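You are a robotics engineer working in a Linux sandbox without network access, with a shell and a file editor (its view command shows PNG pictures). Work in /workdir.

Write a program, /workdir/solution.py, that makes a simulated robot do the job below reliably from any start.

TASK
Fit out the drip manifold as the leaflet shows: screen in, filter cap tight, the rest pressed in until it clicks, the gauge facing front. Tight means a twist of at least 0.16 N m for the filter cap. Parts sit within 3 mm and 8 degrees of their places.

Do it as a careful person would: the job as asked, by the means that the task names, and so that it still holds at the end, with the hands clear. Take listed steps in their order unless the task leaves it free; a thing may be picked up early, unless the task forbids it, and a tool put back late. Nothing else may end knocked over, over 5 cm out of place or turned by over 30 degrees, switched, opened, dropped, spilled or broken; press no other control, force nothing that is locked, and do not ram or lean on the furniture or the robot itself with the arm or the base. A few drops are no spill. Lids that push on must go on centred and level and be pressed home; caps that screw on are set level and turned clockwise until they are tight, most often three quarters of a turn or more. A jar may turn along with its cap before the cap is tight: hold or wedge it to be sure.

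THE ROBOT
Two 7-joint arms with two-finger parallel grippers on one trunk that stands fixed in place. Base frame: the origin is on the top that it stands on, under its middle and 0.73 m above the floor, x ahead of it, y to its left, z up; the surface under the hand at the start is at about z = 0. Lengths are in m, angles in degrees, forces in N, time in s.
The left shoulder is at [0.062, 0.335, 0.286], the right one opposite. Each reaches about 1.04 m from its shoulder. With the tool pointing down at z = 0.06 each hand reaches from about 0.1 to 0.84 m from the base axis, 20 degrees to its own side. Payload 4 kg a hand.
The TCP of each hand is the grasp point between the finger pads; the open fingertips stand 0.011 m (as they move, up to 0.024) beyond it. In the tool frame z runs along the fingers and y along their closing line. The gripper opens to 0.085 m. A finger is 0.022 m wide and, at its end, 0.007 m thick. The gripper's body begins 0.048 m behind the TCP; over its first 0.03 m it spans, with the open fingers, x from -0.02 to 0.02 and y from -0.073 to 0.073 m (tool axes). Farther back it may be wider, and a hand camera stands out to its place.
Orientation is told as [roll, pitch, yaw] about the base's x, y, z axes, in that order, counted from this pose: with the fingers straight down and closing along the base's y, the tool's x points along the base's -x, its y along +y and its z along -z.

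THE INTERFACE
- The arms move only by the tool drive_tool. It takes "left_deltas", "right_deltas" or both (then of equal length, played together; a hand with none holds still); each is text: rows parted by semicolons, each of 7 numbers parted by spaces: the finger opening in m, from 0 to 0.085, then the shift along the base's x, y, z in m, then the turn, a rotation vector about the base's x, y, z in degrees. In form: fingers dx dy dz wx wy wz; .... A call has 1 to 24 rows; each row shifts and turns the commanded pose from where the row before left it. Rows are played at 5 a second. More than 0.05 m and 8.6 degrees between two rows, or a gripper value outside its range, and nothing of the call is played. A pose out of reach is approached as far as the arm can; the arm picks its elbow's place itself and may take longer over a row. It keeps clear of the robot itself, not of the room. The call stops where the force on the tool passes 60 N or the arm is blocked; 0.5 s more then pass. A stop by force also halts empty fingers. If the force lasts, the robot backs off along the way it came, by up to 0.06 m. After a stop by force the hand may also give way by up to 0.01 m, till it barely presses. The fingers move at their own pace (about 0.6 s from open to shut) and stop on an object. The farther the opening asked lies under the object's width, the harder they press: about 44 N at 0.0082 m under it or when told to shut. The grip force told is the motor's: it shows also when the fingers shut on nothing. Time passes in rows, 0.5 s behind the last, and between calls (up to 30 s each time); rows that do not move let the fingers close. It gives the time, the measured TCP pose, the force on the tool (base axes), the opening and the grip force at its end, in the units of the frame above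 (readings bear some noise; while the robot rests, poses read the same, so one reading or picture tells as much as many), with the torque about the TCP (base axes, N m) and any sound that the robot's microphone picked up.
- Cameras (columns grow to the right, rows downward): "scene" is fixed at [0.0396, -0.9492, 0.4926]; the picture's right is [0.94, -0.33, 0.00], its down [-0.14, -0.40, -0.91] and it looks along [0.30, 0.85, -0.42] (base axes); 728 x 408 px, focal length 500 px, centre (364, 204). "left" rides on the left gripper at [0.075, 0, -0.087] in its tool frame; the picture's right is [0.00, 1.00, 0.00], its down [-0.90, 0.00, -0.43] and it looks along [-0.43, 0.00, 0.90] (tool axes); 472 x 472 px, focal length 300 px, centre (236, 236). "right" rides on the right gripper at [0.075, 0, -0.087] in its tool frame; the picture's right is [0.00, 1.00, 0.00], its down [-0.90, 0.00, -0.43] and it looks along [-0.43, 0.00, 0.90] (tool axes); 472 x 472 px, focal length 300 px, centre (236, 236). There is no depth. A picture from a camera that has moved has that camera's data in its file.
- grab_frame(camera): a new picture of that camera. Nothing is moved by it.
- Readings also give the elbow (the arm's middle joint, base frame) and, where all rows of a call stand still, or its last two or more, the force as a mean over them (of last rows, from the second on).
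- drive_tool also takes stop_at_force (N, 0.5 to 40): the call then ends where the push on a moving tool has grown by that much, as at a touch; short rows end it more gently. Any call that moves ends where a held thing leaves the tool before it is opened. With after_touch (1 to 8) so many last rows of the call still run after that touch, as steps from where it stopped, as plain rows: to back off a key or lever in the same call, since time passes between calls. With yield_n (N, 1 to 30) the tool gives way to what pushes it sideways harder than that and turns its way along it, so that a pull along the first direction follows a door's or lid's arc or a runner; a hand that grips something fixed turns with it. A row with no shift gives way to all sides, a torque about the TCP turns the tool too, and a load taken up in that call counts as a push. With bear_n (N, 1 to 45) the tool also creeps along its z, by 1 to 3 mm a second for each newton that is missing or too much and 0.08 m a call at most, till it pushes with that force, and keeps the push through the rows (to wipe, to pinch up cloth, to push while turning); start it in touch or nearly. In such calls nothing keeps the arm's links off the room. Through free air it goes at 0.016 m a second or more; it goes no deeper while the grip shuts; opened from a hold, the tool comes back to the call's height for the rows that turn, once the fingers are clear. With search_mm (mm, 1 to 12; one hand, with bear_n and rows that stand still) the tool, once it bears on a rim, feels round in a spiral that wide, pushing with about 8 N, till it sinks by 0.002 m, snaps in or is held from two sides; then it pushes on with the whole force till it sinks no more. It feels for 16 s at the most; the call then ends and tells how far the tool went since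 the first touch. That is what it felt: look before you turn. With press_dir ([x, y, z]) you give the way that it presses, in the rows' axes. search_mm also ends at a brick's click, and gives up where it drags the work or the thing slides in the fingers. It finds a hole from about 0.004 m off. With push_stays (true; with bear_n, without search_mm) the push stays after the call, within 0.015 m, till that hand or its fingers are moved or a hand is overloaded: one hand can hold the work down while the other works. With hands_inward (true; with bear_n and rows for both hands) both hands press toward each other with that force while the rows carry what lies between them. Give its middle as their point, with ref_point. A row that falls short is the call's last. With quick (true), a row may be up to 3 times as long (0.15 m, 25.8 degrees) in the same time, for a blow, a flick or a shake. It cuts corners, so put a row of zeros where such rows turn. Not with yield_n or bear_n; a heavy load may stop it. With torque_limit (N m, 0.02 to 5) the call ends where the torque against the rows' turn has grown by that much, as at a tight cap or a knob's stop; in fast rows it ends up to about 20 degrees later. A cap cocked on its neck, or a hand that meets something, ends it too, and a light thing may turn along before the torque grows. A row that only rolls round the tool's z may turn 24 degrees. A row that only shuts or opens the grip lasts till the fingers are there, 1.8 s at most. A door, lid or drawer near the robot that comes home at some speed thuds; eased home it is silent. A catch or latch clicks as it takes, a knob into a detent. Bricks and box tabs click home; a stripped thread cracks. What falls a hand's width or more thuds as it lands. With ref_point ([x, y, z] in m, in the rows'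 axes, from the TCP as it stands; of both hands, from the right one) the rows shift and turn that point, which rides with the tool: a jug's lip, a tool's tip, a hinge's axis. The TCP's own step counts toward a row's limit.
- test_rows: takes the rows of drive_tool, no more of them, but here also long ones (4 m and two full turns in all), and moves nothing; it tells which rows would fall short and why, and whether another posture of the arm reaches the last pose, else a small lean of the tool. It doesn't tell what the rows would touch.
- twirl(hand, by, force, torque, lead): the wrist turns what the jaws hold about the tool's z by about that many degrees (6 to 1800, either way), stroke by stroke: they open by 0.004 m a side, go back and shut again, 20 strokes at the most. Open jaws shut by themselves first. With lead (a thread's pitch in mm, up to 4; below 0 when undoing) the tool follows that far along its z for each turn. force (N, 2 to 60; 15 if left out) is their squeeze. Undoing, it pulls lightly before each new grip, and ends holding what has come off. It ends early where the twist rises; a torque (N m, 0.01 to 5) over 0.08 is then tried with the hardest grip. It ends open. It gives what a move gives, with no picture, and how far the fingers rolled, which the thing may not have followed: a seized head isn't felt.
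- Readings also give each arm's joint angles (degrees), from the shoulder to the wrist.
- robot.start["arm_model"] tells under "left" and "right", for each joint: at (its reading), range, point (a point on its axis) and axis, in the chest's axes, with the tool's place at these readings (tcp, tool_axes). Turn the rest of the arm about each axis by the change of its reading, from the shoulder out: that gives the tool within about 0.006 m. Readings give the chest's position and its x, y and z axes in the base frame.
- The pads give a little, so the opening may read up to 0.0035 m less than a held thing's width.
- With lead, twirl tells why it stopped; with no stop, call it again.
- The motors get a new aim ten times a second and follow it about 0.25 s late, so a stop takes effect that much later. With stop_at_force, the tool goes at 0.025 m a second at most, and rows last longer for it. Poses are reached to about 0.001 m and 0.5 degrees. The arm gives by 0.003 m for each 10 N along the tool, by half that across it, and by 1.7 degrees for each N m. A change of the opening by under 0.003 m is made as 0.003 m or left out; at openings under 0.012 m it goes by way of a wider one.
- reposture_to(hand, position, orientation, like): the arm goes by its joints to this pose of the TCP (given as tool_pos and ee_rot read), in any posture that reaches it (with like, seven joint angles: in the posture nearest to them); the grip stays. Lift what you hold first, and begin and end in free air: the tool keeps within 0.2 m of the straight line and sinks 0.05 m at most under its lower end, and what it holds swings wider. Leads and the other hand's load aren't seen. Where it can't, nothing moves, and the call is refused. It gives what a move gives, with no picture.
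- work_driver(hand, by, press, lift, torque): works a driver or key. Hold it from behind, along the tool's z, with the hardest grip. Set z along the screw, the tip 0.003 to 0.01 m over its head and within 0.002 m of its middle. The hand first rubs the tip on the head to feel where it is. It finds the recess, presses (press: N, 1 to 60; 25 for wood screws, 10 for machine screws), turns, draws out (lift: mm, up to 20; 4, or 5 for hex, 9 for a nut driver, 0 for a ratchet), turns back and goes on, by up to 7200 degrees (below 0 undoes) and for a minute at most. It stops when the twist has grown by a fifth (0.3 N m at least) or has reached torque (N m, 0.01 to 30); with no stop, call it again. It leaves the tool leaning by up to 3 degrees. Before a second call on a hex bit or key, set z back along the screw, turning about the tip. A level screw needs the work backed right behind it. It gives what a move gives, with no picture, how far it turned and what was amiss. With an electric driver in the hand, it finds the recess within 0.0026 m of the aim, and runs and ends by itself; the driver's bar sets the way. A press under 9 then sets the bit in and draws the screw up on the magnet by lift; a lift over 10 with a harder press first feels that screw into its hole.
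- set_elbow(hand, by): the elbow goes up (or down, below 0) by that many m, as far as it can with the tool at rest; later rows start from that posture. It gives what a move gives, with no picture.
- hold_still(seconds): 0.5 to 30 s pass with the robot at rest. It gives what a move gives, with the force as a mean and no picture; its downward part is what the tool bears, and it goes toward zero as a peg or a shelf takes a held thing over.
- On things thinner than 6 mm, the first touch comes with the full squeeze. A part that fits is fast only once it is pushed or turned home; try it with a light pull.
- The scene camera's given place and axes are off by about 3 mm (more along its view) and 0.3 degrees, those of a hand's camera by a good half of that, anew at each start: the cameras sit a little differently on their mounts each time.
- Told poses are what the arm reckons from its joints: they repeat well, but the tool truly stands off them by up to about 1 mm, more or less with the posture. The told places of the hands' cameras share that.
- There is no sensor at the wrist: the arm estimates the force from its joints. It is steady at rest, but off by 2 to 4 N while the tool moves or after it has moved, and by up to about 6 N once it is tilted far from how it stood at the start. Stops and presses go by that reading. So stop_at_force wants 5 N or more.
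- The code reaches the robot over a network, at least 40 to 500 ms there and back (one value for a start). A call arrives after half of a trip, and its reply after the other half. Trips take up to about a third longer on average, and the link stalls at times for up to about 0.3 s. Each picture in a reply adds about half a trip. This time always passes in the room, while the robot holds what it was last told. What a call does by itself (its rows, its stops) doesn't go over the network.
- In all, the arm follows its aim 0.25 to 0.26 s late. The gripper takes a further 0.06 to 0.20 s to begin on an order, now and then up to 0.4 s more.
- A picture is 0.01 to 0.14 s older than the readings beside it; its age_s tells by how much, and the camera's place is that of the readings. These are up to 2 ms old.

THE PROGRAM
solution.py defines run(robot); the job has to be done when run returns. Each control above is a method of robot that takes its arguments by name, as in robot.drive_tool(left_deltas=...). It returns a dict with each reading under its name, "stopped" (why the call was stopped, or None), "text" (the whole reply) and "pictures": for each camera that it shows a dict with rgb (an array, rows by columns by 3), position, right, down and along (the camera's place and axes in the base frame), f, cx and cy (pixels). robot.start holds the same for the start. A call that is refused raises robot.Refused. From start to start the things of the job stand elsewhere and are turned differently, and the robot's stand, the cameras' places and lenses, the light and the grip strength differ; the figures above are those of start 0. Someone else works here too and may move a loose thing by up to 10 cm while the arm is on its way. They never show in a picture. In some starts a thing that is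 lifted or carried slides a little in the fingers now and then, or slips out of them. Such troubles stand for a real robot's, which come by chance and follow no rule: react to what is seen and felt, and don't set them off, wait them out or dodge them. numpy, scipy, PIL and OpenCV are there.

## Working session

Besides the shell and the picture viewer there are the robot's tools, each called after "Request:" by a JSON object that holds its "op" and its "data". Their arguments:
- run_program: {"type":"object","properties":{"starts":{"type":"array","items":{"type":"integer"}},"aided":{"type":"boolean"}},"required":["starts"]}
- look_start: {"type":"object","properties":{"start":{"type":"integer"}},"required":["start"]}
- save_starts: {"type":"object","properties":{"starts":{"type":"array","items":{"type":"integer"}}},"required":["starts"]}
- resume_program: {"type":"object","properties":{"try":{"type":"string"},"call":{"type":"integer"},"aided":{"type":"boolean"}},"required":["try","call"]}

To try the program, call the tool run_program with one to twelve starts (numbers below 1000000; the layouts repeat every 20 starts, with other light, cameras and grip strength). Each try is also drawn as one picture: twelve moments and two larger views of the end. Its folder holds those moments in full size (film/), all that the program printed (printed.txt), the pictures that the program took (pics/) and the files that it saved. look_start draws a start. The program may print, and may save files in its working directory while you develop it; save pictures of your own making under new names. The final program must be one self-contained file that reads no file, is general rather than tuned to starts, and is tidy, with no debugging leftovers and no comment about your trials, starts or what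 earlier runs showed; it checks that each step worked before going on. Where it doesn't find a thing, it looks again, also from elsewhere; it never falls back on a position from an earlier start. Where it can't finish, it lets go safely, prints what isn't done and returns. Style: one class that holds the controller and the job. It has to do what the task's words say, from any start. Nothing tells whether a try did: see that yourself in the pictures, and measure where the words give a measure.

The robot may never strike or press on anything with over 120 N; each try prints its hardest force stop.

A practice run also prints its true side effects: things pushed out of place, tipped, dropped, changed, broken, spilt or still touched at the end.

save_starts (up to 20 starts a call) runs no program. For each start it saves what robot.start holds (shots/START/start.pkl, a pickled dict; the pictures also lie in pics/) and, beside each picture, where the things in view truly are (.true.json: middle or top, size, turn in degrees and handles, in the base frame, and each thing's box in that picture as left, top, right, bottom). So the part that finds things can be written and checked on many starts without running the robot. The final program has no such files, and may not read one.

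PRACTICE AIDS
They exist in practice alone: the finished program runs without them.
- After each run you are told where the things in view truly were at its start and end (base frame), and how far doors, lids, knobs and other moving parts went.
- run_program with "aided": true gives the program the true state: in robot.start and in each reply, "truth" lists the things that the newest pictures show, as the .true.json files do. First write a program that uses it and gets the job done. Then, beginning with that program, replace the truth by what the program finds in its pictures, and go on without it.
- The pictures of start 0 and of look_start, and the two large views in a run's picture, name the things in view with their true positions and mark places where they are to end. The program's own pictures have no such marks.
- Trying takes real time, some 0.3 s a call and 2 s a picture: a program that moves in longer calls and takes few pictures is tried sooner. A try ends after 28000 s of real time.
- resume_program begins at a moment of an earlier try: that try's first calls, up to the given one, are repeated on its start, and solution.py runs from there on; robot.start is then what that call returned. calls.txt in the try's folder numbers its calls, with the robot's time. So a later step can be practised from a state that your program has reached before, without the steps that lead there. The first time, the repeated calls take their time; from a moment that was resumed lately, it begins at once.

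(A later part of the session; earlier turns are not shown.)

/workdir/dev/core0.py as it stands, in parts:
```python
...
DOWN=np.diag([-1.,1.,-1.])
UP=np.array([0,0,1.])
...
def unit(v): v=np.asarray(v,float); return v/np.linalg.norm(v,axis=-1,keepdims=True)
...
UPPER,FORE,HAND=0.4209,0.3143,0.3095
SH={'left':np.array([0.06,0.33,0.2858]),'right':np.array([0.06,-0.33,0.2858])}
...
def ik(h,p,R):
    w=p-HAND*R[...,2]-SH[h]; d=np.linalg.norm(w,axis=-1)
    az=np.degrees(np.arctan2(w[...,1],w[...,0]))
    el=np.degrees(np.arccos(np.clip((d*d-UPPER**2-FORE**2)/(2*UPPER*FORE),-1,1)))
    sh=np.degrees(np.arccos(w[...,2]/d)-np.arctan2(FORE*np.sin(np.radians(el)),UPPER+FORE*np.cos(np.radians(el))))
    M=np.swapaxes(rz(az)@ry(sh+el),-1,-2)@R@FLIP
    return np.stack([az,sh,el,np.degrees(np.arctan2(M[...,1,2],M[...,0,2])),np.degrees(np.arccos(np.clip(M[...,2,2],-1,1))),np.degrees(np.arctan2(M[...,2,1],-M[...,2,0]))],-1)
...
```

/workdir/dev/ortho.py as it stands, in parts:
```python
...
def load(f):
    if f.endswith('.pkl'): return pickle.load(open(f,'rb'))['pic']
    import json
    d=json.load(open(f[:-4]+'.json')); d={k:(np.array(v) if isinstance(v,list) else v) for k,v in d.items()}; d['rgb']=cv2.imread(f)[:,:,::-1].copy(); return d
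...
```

```bash
cd /workdir; cat dev/core0.py; echo ------; sed -n '/^def run/,$p' solution.py
```

```text
import numpy as np, cv2, time, pickle
from scipy.spatial.transform import Rotation as Rot
DOWN=np.diag([-1.,1.,-1.])
UP=np.array([0,0,1.])
def rot(v): return Rot.from_rotvec(np.radians(v)).as_matrix()
def rz(a): return rot(np.multiply.outer(a,[0,0,1.]))
def ry(a): return rot(np.multiply.outer(a,[0,1.,0]))
def rx(a): return rot(np.multiply.outer(a,[1.,0,0]))
def unit(v): v=np.asarray(v,float); return v/np.linalg.norm(v,axis=-1,keepdims=True)
def wrap(a): return (a+180)%360-180
UPPER,FORE,HAND=0.4209,0.3143,0.3095
SH={'left':np.array([0.06,0.33,0.2858]),'right':np.array([0.06,-0.33,0.2858])}
FLIP=np.diag([-1.,-1.,1.])
def ik(h,p,R):
    w=p-HAND*R[...,2]-SH[h]; d=np.linalg.norm(w,axis=-1)
    az=np.degrees(np.arctan2(w[...,1],w[...,0]))
    el=np.degrees(np.arccos(np.clip((d*d-UPPER**2-FORE**2)/(2*UPPER*FORE),-1,1)))
    sh=np.degrees(np.arccos(w[...,2]/d)-np.arctan2(FORE*np.sin(np.radians(el)),UPPER+FORE*np.cos(np.radians(el))))
    M=np.swapaxes(rz(az)@ry(sh+el),-1,-2)@R@FLIP
    return np.stack([az,sh,el,np.degrees(np.arctan2(M[...,1,2],M[...,0,2])),np.degrees(np.arccos(np.clip(M[...,2,2],-1,1))),np.degrees(np.arctan2(M[...,2,1],-M[...,2,0]))],-1)
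def fk(h,q):
    A=rz(q[...,0])@ry(q[...,1]); B=A@ry(q[...,2]); R=B@rz(q[...,3])@ry(q[...,4])@rz(q[...,5])@FLIP
    return SH[h]+UPPER*A[...,2]+FORE*B[...,2]+HAND*R[...,2],R
class B:
    def __init__(s,robot):
        s.r=robot; s.st=dict(robot.start); s.grip={h:float(np.clip(s.st[h+'_width'],0,0.085)) if s.st[h+'_grip_force']<3 else max(0,s.st[h+'_width']-0.009) for h in SH}
    def upd(s,r):
        s.st.update(r); return r
    def pose(s,h):
        return np.array(s.st[h+'_tool_pos'],float), Rot.from_euler('xyz',s.st[h+'_ee_rot'],degrees=True).as_matrix()@DOWN
    def txt(s,rows): return '; '.join(' '.join('%.5f'%x for x in r) for r in rows)
    def play(s,h,rows,**k):
        for i in range(0,len(rows),24):
            r=s.upd(s.r.drive_tool(**{h+'_deltas':s.txt(rows[i:i+24])},**k))
            if r['stopped']: break
        return r
    def go(s,h,p,R=None,w=None,step=0.04,ang=8.,**k):
        p0,Ra=s.pose(h)
        if R is None: R=Ra
        if w is not None: s.grip[h]=w
        d=np.asarray(p)-p0; rv=np.degrees(Rot.from_matrix(R@Ra.T).as_rotvec())
        n=int(max(1,np.ceil(np.linalg.norm(d)/step),np.ceil(np.linalg.norm(rv)/ang)))
        return s.play(h,[[s.grip[h],*(d/n),*(rv/n)]]*n,**k)
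    def fingers(s,h,w):
        s.grip[h]=w; return s.play(h,[[w,0,0,0,0,0,0]]*1)
    def travel(s,h,p,R,safe=0.16):
        p=np.asarray(p,float); p0,Ra=s.pose(h)
        a=p0.copy(); a[2]=max(a[2],safe); b=p.copy(); b[2]=max(b[2],safe)
        qa=ik(h,a,Ra); qb=ik(h,b,R); sg=1 if h=='left' else -1; j=s.st[h+'_joint angles']
        qa[3]=sg*j[4]+wrap(qa[3]-sg*j[4]); qa[5]=sg*j[6]+wrap(qa[5]-sg*j[6])
        t=np.linspace(0,1,200)[:,None]; P,Q=fk(h,qa+(qb-qa)*t); P[:,2]=np.maximum(P[:,2],safe)
        P=np.vstack([p0+(a-p0)*t,P,b+(p-b)*t]); Q=np.concatenate([[Ra]*200,Q,[R]*200]); Q=Rot.from_matrix(Q)
        c=np.r_[0,np.cumsum(np.maximum(np.linalg.norm(np.diff(P,axis=0),axis=1)/0.04,np.degrees((Q[1:]*Q[:-1].inv()).magnitude())/7.0))]
        i=np.searchsorted(c,np.linspace(0,c[-1],int(np.ceil(c[-1]))+1)).clip(0,len(c)-1); i[-1]=len(c)-1
        rows=np.c_[np.full(len(i)-1,s.grip[h]),np.diff(P[i],axis=0),np.degrees((Q[i[1:]]*Q[i[:-1]].inv()).as_rotvec())]
        r=s.play(h,rows); s.info(h,p,R,qb); return r
    def swivel(s,h):
        p,R=s.pose(h); u=unit(p-HAND*R[:,2]-SH[h]); up=unit(UP-u*u[2]); e=np.array(s.st[h+'_elbow'])-SH[h]
        return np.degrees(np.arctan2(e@np.cross(u,up),e@up))
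    def info(s,h,p,R,q=None):
        a,b=s.pose(h)
        print(h,'t',s.st['t'],'q',np.round(s.st[h+'_joint angles']).astype(int),'' if q is None else q.round().astype(int),'sw %.0f'%s.swivel(h),'err',((a-p)*1000).round(1),'%.1f'%np.degrees(Rot.from_matrix(R@b.T).magnitude()))
    def campose(s,target,dist,R):
        return np.asarray(target)-R@unit([-0.4308,0,0.9025])*dist-R@np.array([0.075,0,-0.087])
    def snap(s,cam,name):
        r=s.upd(s.r.grab_frame(camera=cam)); p=r['pictures'][cam]
        pickle.dump({'pic':p,'st':{k:v for k,v in s.st.items() if k not in('pictures','arm_model')}},open(name+'.pkl','wb'))
        cv2.imwrite(name+'.png',p['rgb'][:,:,::-1]); return p
    def say(s,h,tag=''):
        r=s.st; extra=[l[:70] for l in r['text'].split('\n') if not l.startswith(('left_','right_','chest','t:','left joints','right joints'))]
        print(tag,'t',r['t'],'p',r[h+'_tool_pos'],'rot',r[h+'_ee_rot'],'F',r[h+'_wrist_force'],'M',r[h+'_moment'],'w',r[h+'_width'],'g',r[h+'_grip_force'],extra)
    def tr(s,name,near=None):
        l=[t for t in s.st['truth'] if t['name']==name]
        if near is not None: l.sort(key=lambda t:np.linalg.norm(np.array(t['centre'])-near))
        if l: print('   truth',name,l[0]['centre'],'yaw',l[0]['yaw'],'tilt',l[0]['tilt'],l[0]['foot_top_z'])
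    def press(s,h,n,rows=8,**k):
        r=s.play(h,[[s.grip[h],0,0,0,0,0,0]]*rows,bear_n=n,**k); s.say(h,f'press{n}'); return r
    def touch(s,h,d,f=6,step=0.002):
        n=int(np.ceil(d/step)); r=s.play(h,[[s.grip[h],0,0,-d/n,0,0,0]]*n,stop_at_force=f); s.say(h,'touch'); return r
def tip(w): return (24.3-57.15*(1-np.sqrt(1-((w*500-5.6)/57.15)**2)))/1000
------
def run(robot):
    b=B(robot); b.info=lambda *a:0
    T=robot.start['truth']; M=[t for t in T if t['name']=='drip manifold'][0]
    def park(h):
        s=1 if h=='left' else -1
        b.travel(h,*fk(h,np.array([s*120,15,118,0,47,np.clip(s*b.st[h+'_joint angles'][6],-100,100)])),0.2)
    def view(h,tg,d,yaws,name,tilts=(10,)):
        best=None; p0,Ra=b.pose(h); qa=ik(h,p0,Ra); qa[5]=(1 if h=='left' else -1)*b.st[h+'_joint angles'][6]
        for y in yaws:
            for t in tilts:
                R=rz(y)@ry(t)@DOWN; p=b.campose(tg,d,R); q=ik(h,p,R)
                if 15<q[2]<138 and 15<q[4]<110 and abs(q[5])<160 and abs(q[3])<150 and p[2]>0.135 and p[0]<0.56 and (p-0.3*R[:,2])[0]<0.6:
                    c=np.abs(q-qa).max()+abs(t-10)
                    if best is None or c<best[0]: best=(c,p,R,y)
        if best is None: return None
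        b.travel(h,best[1],best[2],0.14); b.snap(h,name); return best[3]
    man=lambda u:np.array(M['centre'])+rz(M['yaw'])@[u,0,0.017]
    park('left')
    for h,ys in [('right',(-0.4,-0.18,0.04)),('left',(0.45,0.24))]:
        for i,y in enumerate(ys): a=view(h,[0.35,y,0.01],0.365,(90,-90),f's_{h}{i}')
        a=view(h,man(0.1),0.23,(a+90,a-90),f'm_{h}0') or 0
        view(h,man(-0.07),0.23,(a+90,a-90),f'm_{h}1')
        seen=[np.array(t['centre']) for t in b.st['truth']+T if ('dripper' in t['name'] or 'stopper' in t['name'] if h=='right' else t['name'] in('valve handle','pressure gauge','filter cap'))]
        done=[]
        for c in sorted(seen,key=lambda c:-c[1] if h=='right' else c[1]):
            if all(np.linalg.norm(c-d)>0.1 for d in done) and len(done)<3:
                done.append(c); view(h,c,0.225,range(0,360,30),f'c_{h}{len(done)}',(-20,-10,0,10,20,30))
        if h=='right': park(h)
    print('end')
```

```bash
cd /workdir; ls runs/012_start105 runs/012_start105/film; cat runs/012_start105/calls.txt | cut -c1-200; for s in 112 113 117; do grep -n -i "stop\|force" runs/012_start$s/calls.txt | cut -c1-200; done; cat runs/012_start105/printed.txt
```

```text
runs/012_start105:
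c_left1.pkl
c_left1.png
c_left2.pkl
c_left2.png
c_right2.pkl
c_right2.png
c_right3.pkl
c_right3.png
calls.txt
film
film.png
m_left0.pkl
m_left0.png
m_left1.pkl
m_left1.png
m_right0.pkl
m_right0.png
m_right1.pkl
m_right1.png
pics
printed.txt
s_left0.pkl
s_left0.png
s_left1.pkl
s_left1.png
s_right0.pkl
s_right0.png
s_right1.pkl
s_right1.png
s_right2.pkl
s_right2.png
solution.py

runs/012_start105/film:
00_0s.png
01_7s.png
02_7s.png
03_13s.png
04_21s.png
05_26s.png
06_26s.png
07_31s.png
08_36s.png
09_44s.png
10_44s.png
11_49s.png
1 4.0 s drive_tool
2 7.3 s drive_tool
3 7.5 s grab_frame
4 9.7 s drive_tool
5 9.9 s grab_frame
6 12.7 s drive_tool
7 12.9 s grab_frame
8 17.0 s drive_tool
9 17.3 s grab_frame
10 20.7 s drive_tool
11 20.9 s grab_frame
12 24.4 s drive_tool
13 24.6 s grab_frame
14 26.0 s drive_tool
15 26.3 s grab_frame
16 31.4 s drive_tool
17 33.1 s drive_tool
18 33.4 s grab_frame
19 36.3 s drive_tool
20 36.5 s grab_frame
21 39.9 s drive_tool
22 40.0 s grab_frame
23 44.2 s drive_tool
24 44.4 s grab_frame
25 47.2 s drive_tool
26 47.4 s grab_frame
27 49.0 s drive_tool
28 49.1 s grab_frame
end
```

```bash
cd /workdir; cat dev/fit0.py; echo -----; cat dev/g_man.py; echo ----; cat dev/g_parts.py; echo ---; cat dev/mont.py
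```

```text
import sys; sys.path.insert(0,'/workdir/dev')
from ortho import *
from scipy.spatial import ConvexHull
from scipy.optimize import least_squares
TONES={'black':(50,48,48),'grey':(85,85,88),'plate':(170,168,168),'white':(215,210,200),'brass':(200,150,40),'orange':(235,115,55),'red':(200,50,42),'blue':(60,100,190),'green':(45,140,60),'yellow':(210,160,30),'mesh':(140,140,140),'wood':(185,145,95),'hole':(25,25,25)}
def solid(tone,v):
    v=np.array(v,float)/1000
    return tone,v,np.unique(ConvexHull(v).equations.round(7),axis=0)
def turned(tone,prof,at=(0,0),axis=2,n=32):
    a=np.arange(n)*2*np.pi/n
    v=np.array([[at[0]+r*np.cos(t),at[1]+r*np.sin(t),z] for z,r in prof for t in a])
    return solid(tone,v[:,{2:[0,1,2],0:[2,0,1],1:[0,2,1]}[axis]])
def rod(tone,z0,z1,r,at=(0,0),axis=2,n=32): return turned(tone,[(z0,r),(z1,r)],at,axis,n)
def block(tone,x,y,z): return solid(tone,[[a,b,c] for a in x for b in y for c in z])
def cam(pic,c=np.zeros(8)):
    C=np.array([pic['right'],pic['down'],pic['along']]); C=Rot.from_matrix(C).as_matrix()
    return dict(o=pic['position']+c[:3]/1000@C,C=rot(c[3:6]).T@C,f=pic['f']*(1+c[6]),c=np.array([pic['cx']-.5,pic['cy']-.5]),img=pic.get('img'))
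def proj(k,P):
    X=(P-k['o'])@k['C'].T
    return X[...,:2]/X[...,2:]*k['f']+k['c']
def cast(model,o,D):
    T=np.full((len(model)+1,len(D)),9.)
    T[-1]=8
    for i,(_,_,pl) in enumerate(model):
        den=D@pl[:,:3].T; den[den==0]=1e-12; t=-(pl[:,:3]@o+pl[:,3])/den
        a=np.where(den<0,t,-9).max(1); b=np.where(den>0,t,9).min(1)
        T[i]=np.where((a<b)&(a>0),a,9)
    return T.argmin(0)
def outline(model,k,R,t,step=2.0,only=None):
    o=(k['o']-t)@R; kk=dict(k,o=o,C=k['C']@R); S=[]
    for i,(_,v,_) in enumerate(model):
        if only is not None and i not in only: continue
        if ((v-o)@kk['C'][2]).min()<0.02: continue
        u=proj(kk,v); h=cv2.convexHull(u.astype('f4'),returnPoints=False)[:,0]; g=np.roll(h,-1)
        e=u[g]-u[h]; L=np.linalg.norm(e,axis=1)+1e-9; c=np.r_[0,np.cumsum(L)]; s=np.arange(step/2,c[-1],step); j=np.searchsorted(c,s)-1
        w=((s-c[j])/L[j])[:,None]
        S.append(np.c_[np.full(len(j),i),h[j],g[j],w,e[j,1]/L[j],-e[j,0]/L[j],v[h[j]]*(1-w)+v[g[j]]*w])
    if not S: return np.zeros((0,11))
    S=np.vstack(S); u=proj(kk,S[:,6:9]); ok=((u>6)&(u<466)).all(1); S=S[ok]; u=u[ok]
    ray=lambda x:np.c_[(x-k['c'])/k['f'],np.ones(len(x))]@kk['C']
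    a=cast(model,o,ray(u-0.1*S[:,4:6])); b=cast(model,o,ray(u+1.0*S[:,4:6])); tn=np.array([m[0] for m in model]+[''])
    ok=(a==S[:,0])&(tn[a]!=tn[b])
    return np.c_[S,b,b][ok]
def edges(model,k,R,t,S,reach):
    u=proj(k,S[:,6:9]@R.T+t); n=S[:,4:6]; s=np.arange(-reach-1.5,reach+1.6,0.5)
    X=(u[:,None]+s[:,None]*n[:,None]).astype('f4'); I=cv2.remap(k['img'],X[...,0],X[...,1],cv2.INTER_CUBIC,borderMode=cv2.BORDER_REPLICATE)
    col=np.array([TONES[m[0]] for m in model]+[(0,0,0)],float); b=S[:,9].astype(int)
    out=np.where((b==len(model))[:,None],I[:,-3:].mean(1),col[b]); d=unit(col[S[:,0].astype(int)]-out+1e-6)
    f=(I*d[:,None]).sum(2); g=f[:,:-2]-f[:,2:]; j=g[:,1:-1].argmax(1)+1; r=np.arange(len(j))
    a,m,c=g[r,j-1],g[r,j],g[r,j+1]; ok=(m>=a)&(m>=c)&(m>5)
    off=s[j+1]+0.25*(a-c)/np.minimum(a-2*m+c,-1e-6)
    return u+off[:,None]*n,np.where(ok,np.minimum(m/25,1),0)
def draw(model,k,R,t,Z=3,pad=12,size=None):
    S=outline(model,k,R,t,1.0); u=proj(k,S[:,6:9]@R.T+t); lo=np.maximum(u.min(0)-pad,0).astype(int); hi=(u.max(0)+pad).astype(int)
    im=k['img'][lo[1]:hi[1],lo[0]:hi[0],::-1].clip(0,255).astype('u1')
    if size: Z=size/max(im.shape[:2])
    im=cv2.resize(im,None,fx=Z,fy=Z,interpolation=cv2.INTER_CUBIC)
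    for x in (u-lo+.5)*Z-.5: cv2.circle(im,tuple(np.round(x).astype(int)),0,(255,0,255),-1)
    return im
def geomfit(build,g0,views,pose,x0,reaches=(4,3,2,1.5,1.5),sig=None,camof=None,only=None):
    """fit geometry g (dict) and pose params x jointly"""
    keys=list(g0); z=np.r_[[g0[k] for k in keys],x0]; z0=z.copy(); ng=len(keys)
    sg=np.r_[np.full(ng,3.),sig]
    for reach in reaches:
        model=build(dict(zip(keys,z[:ng]))); obs=[]
        for i,v in enumerate(views):
            k=camof(i,z[ng:]); R,t=pose(i,z[ng:]); S=outline(model,k,R,t,only=only)
            if len(S): obs.append((i,S,*edges(model,k,R,t,S,reach)))
        def res(z):
            m=build(dict(zip(keys,z[:ng]))); V=np.vstack([s[1] for s in m]); st=np.cumsum([0]+[len(s[1]) for s in m]); out=[]
            for i,S,e,w in obs:
                b=st[S[:,0].astype(int)]; P=V[b+S[:,1].astype(int)]*(1-S[:,3:4])+V[b+S[:,2].astype(int)]*S[:,3:4]
                R,t=pose(i,z[ng:]); out.append(((proj(camof(i,z[ng:]),P@R.T+t)-e)*S[:,4:6]).sum(1)*w)
            return np.r_[np.concatenate(out),(z-z0)/sg]
        for it in range(2):
            r=res(z); J=np.array([(res(z+0.01*e)-r)/0.01 for e in np.eye(len(z))]).T
            W=1/(1+(r/(reach/3))**2); W[-len(z):]=1
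            z=z-np.linalg.solve(J.T@(J*W[:,None]),J.T@(r*W))
    print('rms',np.median(np.abs(r[:-len(z)])).round(3),{k:round(float(v),2) for k,v in zip(keys,z)})
    return dict(zip(keys,z[:ng])),z[ng:]
-----
from fit0 import *
fs=sorted(glob.glob('/workdir/runs/007_start16/m??*.pkl')); V=[load(f) for f in fs]; H=[int('right' in f) for f in fs]
for v in V: v['img']=v['rgb'].astype('f4')
def build(g):
    m=[block('plate',(-200,200),(-65,65),(9,g['pz']))]
    for v in (35,-35):
        for u in (62,100,138,176):
            m+=[rod('white',g['az']+9,g['tz'],g['tr'],(u+g['du'],v),n=16),rod('hole',g['tz'],g['tz']+.1,g['hr'],(u+g['du'],v),n=16)]
        m+=[rod('grey',38,g['ce'],g['pr'],(v,g['az']),0,16),rod('grey',g['c0'],g['ce'],g['cr'],(v,g['az']),0,16)]
    m+=[rod('grey',-47,47,g['xr'],(g['xu'],g['az']),1,16),rod('grey',g['i1'],38,g['pr'],(0,g['az']),0,16),rod('orange',g['i0'],g['i1'],g['ir'],(0,g['az']),0,16)]
    m+=[rod('grey',g['vu']-17,g['vu']+17,g['vr'],(0,g['az']),0,16),rod('grey',50,g['sz0'],9,(g['vu'],0),n=16),block('brass',(g['vu']-g['sx'],g['vu']+g['sx']),(-g['sy'],g['sy']),(g['sz0'],g['sz']))]
    m+=[rod('brass',g['az']+9,g['gz'],g['gr'],(g['gu'],0),n=16),rod('hole',g['gz'],g['gz']+.1,g['gh'],(g['gu'],0),n=16)]
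    m+=[rod('grey',g['b0'],g['b1'],g['br'],(g['bu'],0)),rod('grey',g['b1'],g['bz'],g['nr'],(g['bu'],0)),rod('hole',g['bz'],g['bz']+.1,g['bh'],(g['bu'],0))]
    return m
g=dict(pz=15,az=40,tz=65,tr=8,hr=3.3,du=0,ce=199,pr=11,c0=187,cr=12.5,xr=12,xu=31,i1=-182,i0=-202,ir=8,vu=-140,vr=14,sz0=60,sx=5,sy=3,sz=70,gz=65,gr=9,gu=-12,gh=4.5,b0=18,b1=62,br=24,bu=-78,bz=77,nr=21,bh=16)
def pose(i,x): return rz(-90.),np.array([0.325,0.08,0])+x[16+3*i:19+3*i]/1000
camof=lambda i,x: cam(V[i],x[8*H[i]:8*H[i]+8]*[1,1,1,1,1,1,.01,0])
c=np.load('/workdir/tmp/cal007.npy')*[1,1,1,1,1,1,100,0]
g,x=geomfit(build,g,V,pose,np.r_[c.ravel(),np.zeros(48)],(6,4,3,2,2),np.r_[np.tile([2,2,2,.3,.3,.3,1,1],2),np.full(48,0.1)],camof)
print(x[:16].reshape(2,8).round(2)); print(x[16:].reshape(-1,3).round(1).T); np.save('/workdir/tmp/cal007b.npy',x[:16].reshape(2,8))
mont([draw(build(g),camof(i,x),*pose(i,x),size=720) for i in (0,1,11,14)],'/workdir/tmp/a.png',2)
----
from fit0 import *
def L(f):
    v=load(f); v['img']=v['rgb'].astype('f4'); return v
D='/workdir/runs/005_start12/'
out=[]
def run(build,g,V,c,yaw,extra=np.eye(3)):
    n=len(V)
    pose=lambda i,x:(rz(x[3])@rx(90.+x[4])@extra,np.array(c)+(x[:3]+x[5+3*i:8+3*i])/1000)
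    camof=lambda i,x:cam(V[i])
    x0=np.r_[0,0,0,yaw,0,np.zeros(3*n)]
    _,x=geomfit(lambda _:build(g),{},V,pose,x0,(7,5,3),np.r_[2,2,.3,5,1,np.tile([1,1,.01],n)],camof)
    g,x=geomfit(build,g,V,pose,x,(3,2,2,1.5),np.r_[2,2,.3,5,1,np.tile([1,1,.01],n)],camof); print(x.round(1))
    for i in range(n): out.append(draw(build(g),camof(i,x),*pose(i,x),size=340,pad=8))
V=[L(D+f'drip{i}.pkl') for i in range(4)]
run(lambda g:[turned('black',[(-17,g['t']),(-15,g['b']),(g['z1'],g['b'])]),rod('black',g['z1'],g['z2'],g['r1']),turned('blue',[(g['z2'],g['r2']),(g['z3']-2,g['r2']),(g['z3'],g['r3'])]),turned('blue',[(g['z3'],g['n0']),(g['z4'],g['n1'])])],dict(t=1.7,b=2.6,z1=-6,z2=0,r1=9.5,r2=9.5,z3=11,r3=7.5,n0=2.7,n1=2,z4=17),V,[0.431,-0.21,0.0185],178)
run(lambda g:[turned('black',[(-12.5,g['t']),(-10.5,g['b']),(g['z1'],g['b'])]),turned('black',[(g['z1'],g['r1']),(g['z3']-2,g['r1']),(g['z3'],g['r3'])])],dict(t=1.7,b=2.6,z1=-1.5,r1=8,z3=12.5,r3=6.5),V,[0.465,-0.269,0.017],90)
V=[L(D+f'handle{i}.pkl') for i in (1,3,5)]
run(lambda g:[block('red',(-g['hx'],g['hx']),(-7.5,7.5),(-10,g['z1'])),block('red',(-g['hx'],g['hx']),(-g['hy'],g['hy']),(g['z1'],g['z2'])),block('red',(-g['wx'],g['wx']),(-g['wy'],g['wy']),(g['w0'],g['w1'])),block('hole',(-g['sx'],g['sx']),(-g['sy'],g['sy']),(-10.1,-10))],dict(hx=8.5,z1=2,hy=7,z2=9,wx=26,wy=3,w0=-5,w1=10,sx=5.5,sy=3.8),V,[0.21,0.288,0.0165],-88)
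V=[L(D+'gauge2.pkl')]
run(lambda g:[rod('black',-9,9,21,(0,11),1),rod('brass',g['n0'],g['n1'],g['nr'],n=12),rod('brass',-20,-9,g['kr'],n=12),turned('brass',[(-32,g['t']),(-30,g['b']),(-20,g['b'])])],dict(n0=-20,n1=-14,nr=7,kr=4,t=2.5,b=3.7),V,[0.449,0.287,0.018],163,rz(180.))
mont(out,'/workdir/tmp/a.png',4)
---
import sys,cv2,numpy as np
def mont(files,out,cols=3,scale=1.0,flip=False,crop=None):
    ims=[]
    for f in files:
        im=cv2.imread(f) if isinstance(f,str) else f
        if crop: im=im[crop[1]:crop[3],crop[0]:crop[2]]
        if flip: im=im[::-1,::-1]
        if scale!=1: im=cv2.resize(im,None,fx=scale,fy=scale,interpolation=cv2.INTER_CUBIC if scale>1 else cv2.INTER_AREA)
        ims.append(np.ascontiguousarray(im))
    H=max(i.shape[0] for i in ims);W=max(i.shape[1] for i in ims)
    ims=[cv2.copyMakeBorder(i,0,H-i.shape[0],0,W-i.shape[1],0) for i in ims]
    while len(ims)%cols: ims.append(np.zeros_like(ims[0]))
    cv2.imwrite(out,np.vstack([np.hstack(ims[i:i+cols]) for i in range(0,len(ims),cols)]))
if __name__=='__main__':
    import argparse
    a=argparse.ArgumentParser();a.add_argument('files',nargs='+');a.add_argument('-o',default='/workdir/tmp/a.png');a.add_argument('-c',type=int,default=3);a.add_argument('-s',type=float,default=1);a.add_argument('-f',action='store_true');a.add_argument('--crop',type=int,nargs=4)
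    a=a.parse_args();mont(a.files,a.o,a.c,a.s,a.f,a.crop)
```

```bash
cd /workdir; cat > tmp/chk012.py <<'E'
import pickle,glob,os,numpy as np
for s in (105,112,113,117):
    fs=sorted(glob.glob(f'runs/012_start{s}/*.pkl'),key=lambda f:pickle.load(open(f,'rb'))['st']['t'])
    print(s)
    for f in fs:
        st=pickle.load(open(f,'rb'))['st']
        print(' ',os.path.basename(f),st['t'],'L',st['left_tool_pos'],np.round(st['left_joint angles']).astype(int),'R',st['right_tool_pos'],np.round(st['right_joint angles']).astype(int))
E
python3 tmp/chk012.py | head -32; cat dev/ortho.py
```

```text
105
  s_right0.pkl 7.3 L [0.4962, 0.4903, 0.2977] [-15  21   8  83  -4  75 120] R [0.3492, -0.4397, 0.2627] [ 30   1  43 116  10  62 -82]
  s_right1.pkl 9.7 L [0.4962, 0.4903, 0.2978] [-15  21   8  83  -4  75 120] R [0.3497, -0.2183, 0.2636] [  50    7   24  109    6   70 -120]
  s_right2.pkl 12.7 L [0.4961, 0.4903, 0.2979] [-15  21   8  83  -4  75 120] R [0.3507, -0.0008, 0.263] [  66   26   20   83   -2   80 -136]
  m_right0.pkl 17.0 L [0.4962, 0.4903, 0.2976] [-15  21   8  83  -4  75 120] R [0.3277, -0.1686, 0.1832] [ 43   5   8 128   8  38 -41]
  m_right1.pkl 20.7 L [0.4962, 0.4903, 0.2977] [-15  21   8  83  -4  75 120] R [0.3254, 0.0036, 0.1825] [ 36  20 -14 109  -2  44  42]
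  c_right2.pkl 24.4 L [0.4961, 0.4903, 0.2977] [-15  21   8  83  -4  75 120] R [0.426, -0.3418, 0.1371] [  9  16  14 126 -10  28  13]
  c_right3.pkl 26.0 L [0.4961, 0.4903, 0.2977] [-15  21   8  83  -4  75 120] R [0.3263, -0.364, 0.1354] [  7  11  17 133  -5  36  14]
  s_left0.pkl 33.1 L [0.3496, 0.4115, 0.2637] [-19   5   7 111 -10  69 120] R [-0.1092, -0.6238, 0.1687] [-73  23  62 119 -25  53  42]
  s_left1.pkl 36.3 L [0.3509, 0.2022, 0.2624] [  4   3 -10 113 -10  62  80] R [-0.1092, -0.6238, 0.1687] [-73  23  62 119 -25  53  42]
  m_left0.pkl 39.9 L [0.3226, -0.1707, 0.182] [ 44  48 -29  64  12  77 112] R [-0.1092, -0.6238, 0.1688] [-73  23  62 119 -25  53  42]
  m_left1.pkl 44.2 L [0.3243, -0.0027, 0.1837] [ 40  20  -9 109  -5  44  46] R [-0.1092, -0.6238, 0.1687] [-73  23  62 119 -25  53  42]
  c_left1.pkl 47.2 L [0.374, 0.2375, 0.1357] [ 21  13   9 132 -11  27  27] R [-0.1092, -0.6237, 0.1687] [-73  23  62 119 -25  53  42]
  c_left2.pkl 49.0 L [0.2871, 0.2691, 0.1413] [ 25   6  11 138  -2  36  18] R [-0.1092, -0.6238, 0.1688] [-73  23  62 119 -25  53  42]
112
  s_right0.pkl 8.3 L [0.2441, 0.636, 0.249] [-29   8  30 111   0  58 114] R [0.3499, -0.3617, 0.2625] [ 86 -19  87 115  10  67  86]
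  s_right1.pkl 11.1 L [0.2441, 0.636, 0.249] [-29   8  30 111   0  58 114] R [0.3501, -0.14, 0.2634] [137 -12 103 112   4  59  56]
  s_right2.pkl 13.8 L [0.2441, 0.636, 0.2489] [-29   8  30 111   0  58 114] R [0.3627, 0.0246, 0.2664] [175 -43  94  94  42  74   5]
  m_right0.pkl 15.4 L [0.2441, 0.636, 0.2489] [-29   8  30 111   0  58 114] R [0.3655, 0.0242, 0.2646] [175 -42  95  94  42  73   3]
  m_right1.pkl 17.0 L [0.2441, 0.636, 0.2489] [-29   8  30 111   0  58 114] R [0.3614, 0.0252, 0.2616] [176 -42  95  95  42  73   3]
  c_right1.pkl 19.7 L [0.2441, 0.636, 0.2488] [-29   8  30 111   0  58 114] R [0.2995, -0.1466, 0.1355] [149 -31  98 137  50  38 -28]
  c_right2.pkl 22.9 L [0.2441, 0.636, 0.2491] [-29   8  30 111   0  58 114] R [0.4328, -0.2102, 0.1362] [156 -29 124 122  46  41 -62]
  c_right3.pkl 26.1 L [0.2441, 0.636, 0.249] [-29   8  30 111   0  58 114] R [0.3134, -0.3052, 0.137] [ 152  -10  134  139   31   35 -103]
  s_left0.pkl 36.9 L [0.3505, 0.412, 0.2635] [-14   5  12 111 -11  69 121] R [-0.1082, -0.6235, 0.1682] [  30  -17  148  119   12   47 -109]
  s_left1.pkl 39.5 L [0.3493, 0.2011, 0.2629] [  9   2  -6 114 -10  62  80] R [-0.1083, -0.6235, 0.1683] [  30  -17  148  119   12   47 -109]
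  m_left0.pkl 43.5 L [0.4198, 0.0209, 0.1805] [ 23  37 -23  82   7  71 134] R [-0.1083, -0.6235, 0.1683] [  30  -17  148  119   12   47 -109]
  m_left1.pkl 47.5 L [0.2588, 0.063, 0.181] [ 40   9  -8 125  -9  39  49] R [-0.1082, -0.6235, 0.1682] [  30  -17  148  119   12   47 -109]
  c_left1.pkl 51.4 L [0.4506, 0.2849, 0.1368] [ 14  20  14 121 -17  32  43] R [-0.1083, -0.6235, 0.1683] [  30  -17  148  119   12   47 -109]
113
  s_right0.pkl 8.3 L [0.1691, 0.6321, 0.2251] [-122   14  -59  115   12   56  100] R [0.3504, -0.3625, 0.2627] [-67   7 -55 112  -4  66 104]
  s_right1.pkl 11.0 L [0.1692, 0.6321, 0.2255] [-123   14  -59  115   12   56  100] R [0.3492, -0.1403, 0.2632] [-28  12 -62 109   3  59  55]
  s_right2.pkl 13.8 L [0.1693, 0.6321, 0.2254] [-122   14  -59  115   12   56  100] R [0.3497, 0.0791, 0.2627] [ 20  30 -49  86  20  64  20]
import sys; sys.path.insert(0,'/workdir/dev')
import pickle,cv2,glob,numpy as np
from core0 import *
from mont import mont
def load(f):
    if f.endswith('.pkl'): return pickle.load(open(f,'rb'))['pic']
    import json
    d=json.load(open(f[:-4]+'.json')); d={k:(np.array(v) if isinstance(v,list) else v) for k,v in d.items()}; d['rgb']=cv2.imread(f)[:,:,::-1].copy(); return d
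def ortho(pic,o,eu,ev,ur,vr,S=3,grid=10,gamma=0.8,line=True):
    u,v=np.meshgrid(np.arange(ur[0],ur[1],1/S),np.arange(vr[1],vr[0],-1/S))
    P=np.array(o)+(u[...,None]*np.array(eu)+v[...,None]*np.array(ev))/1000-pic['position']
    x=P@pic['right']/(P@pic['along'])*pic['f']+pic['cx']-.5; y=P@pic['down']/(P@pic['along'])*pic['f']+pic['cy']-.5
    im=cv2.remap(np.ascontiguousarray(pic['rgb'][:,:,::-1]),x.astype('f4'),y.astype('f4'),cv2.INTER_CUBIC)
    im=(255*(im/255.)**gamma).astype('u1'); g=im.copy()
    for k in range(int(np.ceil(ur[0]/grid))*grid,int(ur[1]),grid):
        X=int(round((k-ur[0])*S)); cv2.line(g,(X,0),(X,im.shape[0]),(0,255,255) if k else (0,0,255),1); cv2.putText(im,str(k),(X-10,10),0,0.33,(255,0,0))
    for k in range(int(np.ceil(vr[0]/grid))*grid,int(vr[1]),grid):
        Y=int(round((vr[1]-k)*S)); cv2.line(g,(0,Y),(im.shape[1],Y),(0,255,255) if k else (0,0,255),1); cv2.putText(im,str(k),(0,Y-2),0,0.33,(255,0,0))
    return cv2.addWeighted(im,0.65,g,0.35,0)
```

View /workdir/runs/012_start105/film.png

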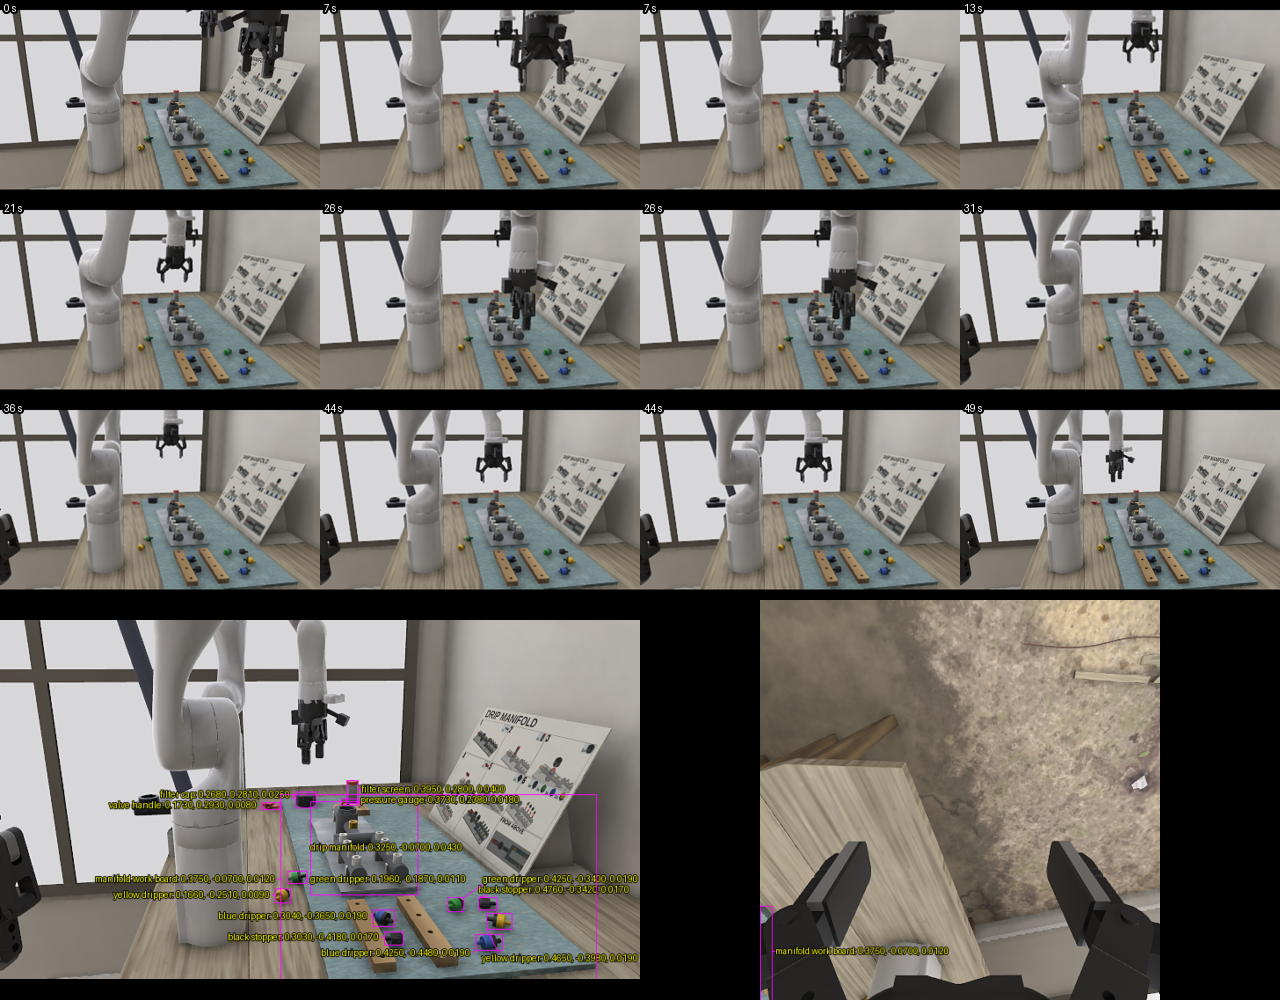

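```bash
cd /workdir; cat > tmp/chk012.py <<'E'
import sys; sys.path.insert(0,'dev')
from core0 import *
import glob,os
def sw(st,h):
    p=np.array(st[h+'_tool_pos']);R=Rot.from_euler('xyz',st[h+'_ee_rot'],degrees=True).as_matrix()@DOWN
    u=unit(p-HAND*R[:,2]-SH[h]); up=unit(UP-u*u[2]); e=np.array(st[h+'_elbow'])-SH[h]
    return round(np.degrees(np.arctan2(e@np.cross(u,up),e@up))),ik(h,p,R).round().astype(int)
for s in range(20):
    st=pickle.load(open(f'shots/{s}/start.pkl','rb'))
    print(s,*[(np.round(st[h+'_tool_pos'],2).tolist(),st[h+'_ee_rot'][2],np.round(st[h+'_joint angles']).astype(int).tolist(),sw(st,h)[0]) for h in ('left','right')])
for s in (100,101,103,111,113,117):
    fs=sorted(glob.glob(f'runs/012_start{s}/*.pkl'),key=lambda f:pickle.load(open(f,'rb'))['st']['t'])
    print(s)
    for i,f in enumerate(fs):
        st=pickle.load(open(f,'rb'))['st']; h='left' if 'left' in f else 'right'
        if i==0: print('   left park',st['left_tool_pos'],np.round(st['left_joint angles']).astype(int),[t['centre'] for t in st['truth'] if 'board' in t['name']])
        print(' ',os.path.basename(f)[:-4],np.round(st[h+'_joint angles']).astype(int),*sw(st,h))
E
python3 tmp/chk012.py
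```

```text
0 ([0.54, -0.0, 0.28], -0.1, [28, 41, -16, 52, 10, 88, 140], -14) ([0.5, -0.5, 0.26], 0.0, [8, 29, 47, 84, -22, 76, -140], -24)
1 ([0.45, -0.08, 0.37], -0.1, [48, 38, 7, 41, -4, 101, 136], 2) ([0.37, -0.56, 0.37], 0.0, [-16, 10, 25, 85, -4, 86, -139], -5)
2 ([0.46, 0.06, 0.37], -0.1, [29, 24, -10, 65, 4, 92, 143], -7) ([0.37, -0.28, 0.34], 0.0, [115, -30, 71, 101, 28, 89, 133], 46)
3 ([0.46, 0.05, 0.37], 0.0, [30, 24, -8, 64, 4, 92, 142], -6) ([0.49, -0.34, 0.29], 0.0, [42, 28, 68, 89, -26, 80, -151], -33)
4 ([0.42, 0.19, 0.34], 0.0, [-6, 13, -33, 89, 7, 81, 152], -10) ([0.42, -0.18, 0.36], -0.1, [-13, 16, -48, 83, 12, 86, 145], 17)
5 ([0.46, -0.05, 0.37], -0.1, [45, 34, 3, 47, -2, 99, 138], 0) ([0.39, -0.38, 0.33], -0.1, [108, -40, 72, 101, 38, 93, 141], 60)
6 ([0.49, 0.43, 0.31], 0.0, [27, 26, 62, 84, -23, 84, -145], 29) ([0.54, -0.09, 0.29], 0.0, [12, 35, -28, 65, 16, 83, 142], 20)
7 ([0.54, 0.09, 0.28], 0.2, [12, 35, -28, 66, 16, 82, 142], -20) ([0.49, -0.41, 0.3], -0.1, [30, 27, 64, 86, -25, 82, -145], -31)
8 ([0.44, 0.14, 0.35], 0.0, [-3, 20, -43, 80, 14, 85, 141], -19) ([0.47, -0.27, 0.29], 0.0, [-39, 38, -82, 90, 38, 85, 135], 49)
9 ([0.46, 0.03, 0.37], 0.0, [35, 26, -4, 60, 2, 93, 142], -4) ([0.45, -0.47, 0.33], 0.0, [25, 20, 63, 87, -18, 83, -141], -24)
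10 ([0.45, 0.31, 0.27], 0.0, [-46, 29, -73, 97, 29, 75, 148], -35) ([0.37, -0.03, 0.32], 0.0, [41, 18, -4, 84, 1, 79, 135], 3)
11 ([0.42, 0.19, 0.33], -0.1, [-10, 15, -41, 90, 10, 79, 148], -14) ([0.36, -0.12, 0.37], -0.1, [13, 9, -26, 87, 4, 86, 140], 7)
12 ([0.36, 0.1, 0.35], 0.0, [20, 10, -21, 89, 4, 82, 139], -6) ([0.48, -0.25, 0.34], -0.1, [-30, 29, -68, 80, 27, 88, 144], 36)
13 ([0.43, 0.16, 0.32], 0.1, [-2, 17, -36, 88, 10, 78, 145], -14) ([0.43, -0.17, 0.33], -0.1, [-10, 18, -46, 87, 13, 81, 144], 17)
14 ([0.52, 0.27, 0.27], 0.0, [-22, 30, -47, 84, 22, 76, 153], -26) ([0.5, -0.21, 0.28], -0.1, [-19, 32, -58, 82, 28, 80, 140], 34)
15 ([0.43, 0.16, 0.26], 0.0, [-7, 22, -44, 95, 16, 70, 140], -19) ([0.5, -0.2, 0.28], 0.0, [-16, 32, -55, 82, 26, 79, 141], 32)
16 ([0.45, 0.11, 0.29], 0.0, [13, 22, -23, 85, 8, 75, 143], -11) ([0.42, -0.18, 0.33], -0.1, [-12, 17, -47, 88, 13, 80, 145], 17)
17 ([0.47, 0.27, 0.28], 0.0, [-10, 19, -25, 92, 8, 71, 163], -11) ([0.45, -0.11, 0.27], -0.2, [8, 24, -33, 87, 14, 73, 138], 16)
18 ([0.46, 0.05, 0.37], 0.0, [30, 24, -8, 64, 3, 92, 143], -6) ([0.51, -0.44, 0.3], 0.1, [24, 29, 61, 82, -25, 84, -143], -31)
19 ([0.45, 0.11, 0.29], -0.2, [13, 22, -25, 85, 10, 75, 141], -12) ([0.51, -0.38, 0.31], 0.0, [34, 29, 66, 83, -27, 85, -149], -34)
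100
   left park [0.4718, 0.4897, 0.301] [-16  18   8  87  -3  74 120] [[0.375, -0.07, 0.012]]
  s_right0 [ 60   0  73 116  11  62 -82] -1 [-10   2 115 -11  62  84]
  s_right1 [  83   10   62  110    0   69 -111] -12 [ 30   7 109  -9  70 123]
  s_right2 [  85   32   53   84  -17   82 -122] -28 [ 53  26  83  -6  80 144]
  m_right0 [ 72   6  39 129   4  38 -37] -4 [ 37   5 128 -10  39  44]
  m_right1 [ 56  19  12 109 -15  46  56] -3 [ 47  19 109   9  45 -50]
  c_right2 [ 22  21  30 121 -30  35  59] -11 [ -1  20 121  11  31 -40]
  c_right3 [ 29  11  29 134  -9  36  66] -5 [  5  11 133  -1  36 -54]
  s_left0 [-19   5   7 111 -10  69 120] 0 [ 25   5 111 -10  68 119]
  s_left1 [  4   2 -11 114 -10  62  80] -2 [-15   2 114 -11  62  80]
  m_left0 [ 44  48 -29  63  12  78 112] -24 [-58  44  64  -9  77 125]
  m_left1 [ 39  20  -9 109  -5  44  46] -5 [-46  19 109 -10  45  50]
  c_left1 [ 20  16   9 127 -12  28  28] 2 [-13  16 127  -6  28  22]
  c_left3 [ 24   8  11 135  -3  37  20] 1 [-14   9 134   0  37  17]
101
   left park [0.5028, 0.4903, 0.2978] [-19  22   2  81  -1  76 116] [[0.375, -0.07, 0.012]]
  s_right0 [  8   1  20 115  11  62 -83] 0 [-11   2 115 -11  62  84]
  s_right1 [  31    7    2  109    9   70 -123] 1 [ 29   7 109  -9  70 123]
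  s_right2 [  50   26   -4   82    8   80 -146] 3 [ 53  26  82  -6  80 144]
  m_right0 [ 22   6 -16 128  13  39 -47] 3 [ 37   6 128 -10  38  45]
  m_right1 [ 18  24 -39 108  13  45  29] 18 [ 47  19 109  10  45 -50]
  c_right1 [-13  24 -65 133  19  40  84] 25 [  39   11  134   14   39 -123]
  c_right2 [-24  24 -34 119   8  35  47] 15 [  2  20 120  15  35 -70]
  c_right3 [-24  14 -22 130   9  37  25] 7 [ -5  12 131   0  36 -35]
  s_left0 [-24   5   1 111 -10  69 120] -1 [ 25   5 111 -10  69 119]
  s_left1 [ -1   3 -16 113 -10  62  80] -2 [-15   2 114 -11  62  81]
  m_left0 [ 42  48 -34  63  15  78 109] -27 [-57  44  64  -9  77 125]
  m_left1 [ 36  20 -14 109  -3  44  43] -6 [-47  19 109 -10  45  50]
  c_left1 [ 13  14  -4 122 -10  37  50] -2 [-17  14 122 -11  37  52]
  c_left2 [  6  12 -32 135   1  42 142] -8 [-34  10 136  -8  42 153]
  c_left3 [-15  11 -18 134  -3  45 149] -5 [ -1  10 134  -8  45 154]
103
   left park [0.422, 0.4701, 0.2748] [-17  10  11 102  -8  65 116] [[0.375, -0.07, 0.012]]
  s_right0 [ 88 -24  84 115  15  68  79] 32 [ -16    3  113   10   67 -110]
  s_right1 [135 -13 101 112   6  59  54] 16 [ 25   5 111  10  60 -70]
  s_right2 [175 -43  94  94  43  74   5] 54 [ 45  19  93   8  62 -49]
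  m_right0 [175 -43  94  94  42  74   4] 54 [ 45  19  93   8  62 -48]
  m_right1 [174 -37  94 122  45  53 -13] 44 [ 55  12 120   9  40 -41]
  c_right1 [159 -24 108 134  35  43 -46] 26 [ 38  11 133   0  36   8]
  c_right2 [152 -14 131 136  35  33 -79] 11 [ 19  10 135 -15  29  62]
  c_right3 [ 156  -32  138  110   41   50 -102] 21 [  9  26 109 -14  42  79]
  s_left0 [-17   5   9 111 -11  69 120] 0 [ 25   5 111 -10  69 119]
  s_left1 [  6   2  -9 114 -11  62  80] -2 [-15   2 114 -11  62  81]
  m_left0 [ 20  33 -24  90   7  67 135] -15 [-35  31  91  -6  67 148]
  m_left1 [ 51  16  -8 116  -4  40  34] -4 [-58  15 116  -8  40  38]
  c_left1 [ 32  13  14 124 -10  35  18] 3 [-21  13 123  -4  34  12]
  c_left2 [ 28   8  16 135  -4  37  21] 2 [-14   8 135   0  36  16]
111
   left park [0.2286, 0.6351, 0.2393] [-46   6  16 114  -1  55 116] []
  s_right0 [-30   3 -14 113 -10  67 110] 2 [ -16    3  113   10   67 -111]
  s_right1 [ -3   7 -31 110  -6  60  65] 6 [ 25   5 111  10  61 -69]
  s_right2 [ 30  26 -32  86   9  62  28] 17 [ 51  23  87   7  62 -42]
  m_right0 [ 56  15  -7 115  15  46 -73] 3 [ 62  15 115 -13  45  70]
  m_right1 [  74   42   11   69   -3   79 -154] -6 [ 68  42  69  -4  79 159]
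  c_right2 [  61   17   16  125    3   45 -138] -4 [ 49  17 125  -9  46 146]
  c_right3 [  37   24   20  114    2   46 -109] -8 [ 22  24 114 -13  47 121]
  s_left0 [-26   5  -2 111  -9  69 118] -1 [ 24   5 111  -9  69 118]
  s_left1 [ -4   3 -19 114 -10  61  80] -2 [-14   2 114 -11  61  81]
  m_left0 [ 26  31 -40  98  12  63 111] -22 [-53  26  99  -9  62 131]
  m_left1 [  8   4 -23 130 -11  41  67] -3 [-30   3 131 -14  41  69]
  c_left2 [ -7  10 -11 127   3  43  84] -3 [ -3  10 127   0  43  87]
  c_left3 [-51   7 -10 138 -10  42 138] -2 [ 41   6 138 -11  42 140]
113
   left park [0.1691, 0.6321, 0.2251] [-122   14  -59  115   12   56  100] []
  s_right0 [-67   7 -55 112  -4  66 104] 8 [ -17    3  113   10   67 -111]
  s_right1 [-28  12 -62 109   3  59  55] 14 [ 26   5 111  10  60 -69]
  s_right2 [ 20  30 -49  86  20  64  20] 28 [ 51  22  88   7  62 -43]
  m_right0 [ 39  20 -20 110  20  48 -72] 9 [ 55  18 111 -11  46  63]
  m_right1 [  64   45    1   64    4   81 -154] 1 [ 64  45  64  -5  81 155]
  c_right2 [  38   32    9   97    0   59 -149] -4 [ 32  32  97  -5  59 155]
  c_right3 [  42   17   11  125    3   47 -154] -3 [ 34  17 124  -7  47 159]
  s_left0 [-86  18 -76 109   8  68  98] -23 [ 25   5 111 -10  69 119]
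  s_left1 [-50  11 -74 112   2  61  66] -14 [-15   2 114 -11  62  80]
  m_left0 [ 11  48 -69  91  36  75  96] -50 [-48  29  92  -8  65 136]
  m_left1 [-25  18 -62 123  12  43  46] -20 [-26   9 124 -13  43  73]
  c_left1 [-33  14 -25 132  10  26   1] -8 [ 11  12 133  -4  26  15]
  c_left2 [-39  11 -16 132   5  37 -11] -5 [ 25  10 132   0  37  -5]
117
   left park [0.0872, 0.6741, 0.225] [-135   23  -66  110   25   63   88] []
  s_right0 [-25   3  -9 113 -10  67 110] 2 [ -16    3  114   10   67 -111]
  s_right1 [  1   7 -26 110  -7  60  67] 5 [ 25   5 110  11  61 -70]
  s_right2 [ 31  25 -29  86   7  62  30] 15 [ 51  23  87   7  62 -42]
  m_right0 [ 59  23  -1 103  12  50 -67] 2 [ 59  23 103 -12  50  67]
  m_right1 [  72   52   18   50   -9   88 -149] -13 [ 66  52  50  -4  88 156]
  c_right1 [  82   27   13  107    2   52 -131] -5 [ 73  27 107  -9  53 139]
  c_right2 [  67   15   18  124    6   45 -115] -4 [ 53  15 124 -13  46 122]
  c_right3 [ 44  28  19 106   2  46 -88] -8 [ 30  28 106 -14  47 100]
  s_left0 [-88  24 -84 109  15  70  88] -32 [ 25   5 111 -10  69 119]
  s_left1 [-54  14 -80 112   6  60  62] -19 [-14   2 114 -11  61  81]
  m_left0 [  2  47 -74  98  37  74  96] -51 [-44  25  99  -8  63 140]
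  m_left1 [-42  19 -71 126  13  44  53] -22 [-17   6 127 -14  44  83]
  c_left1 [-56  18 -47 124  11  36  32] -16 [ 17  12 125 -13  37  56]
```

```bash
cd /workdir
python3 dev/mont.py runs/012_start105/{s_right0,s_right1,s_right2,s_left0,s_left1,m_right0,m_right1,c_right3,c_left2}.png -c 3
```

```text
(no output)
```

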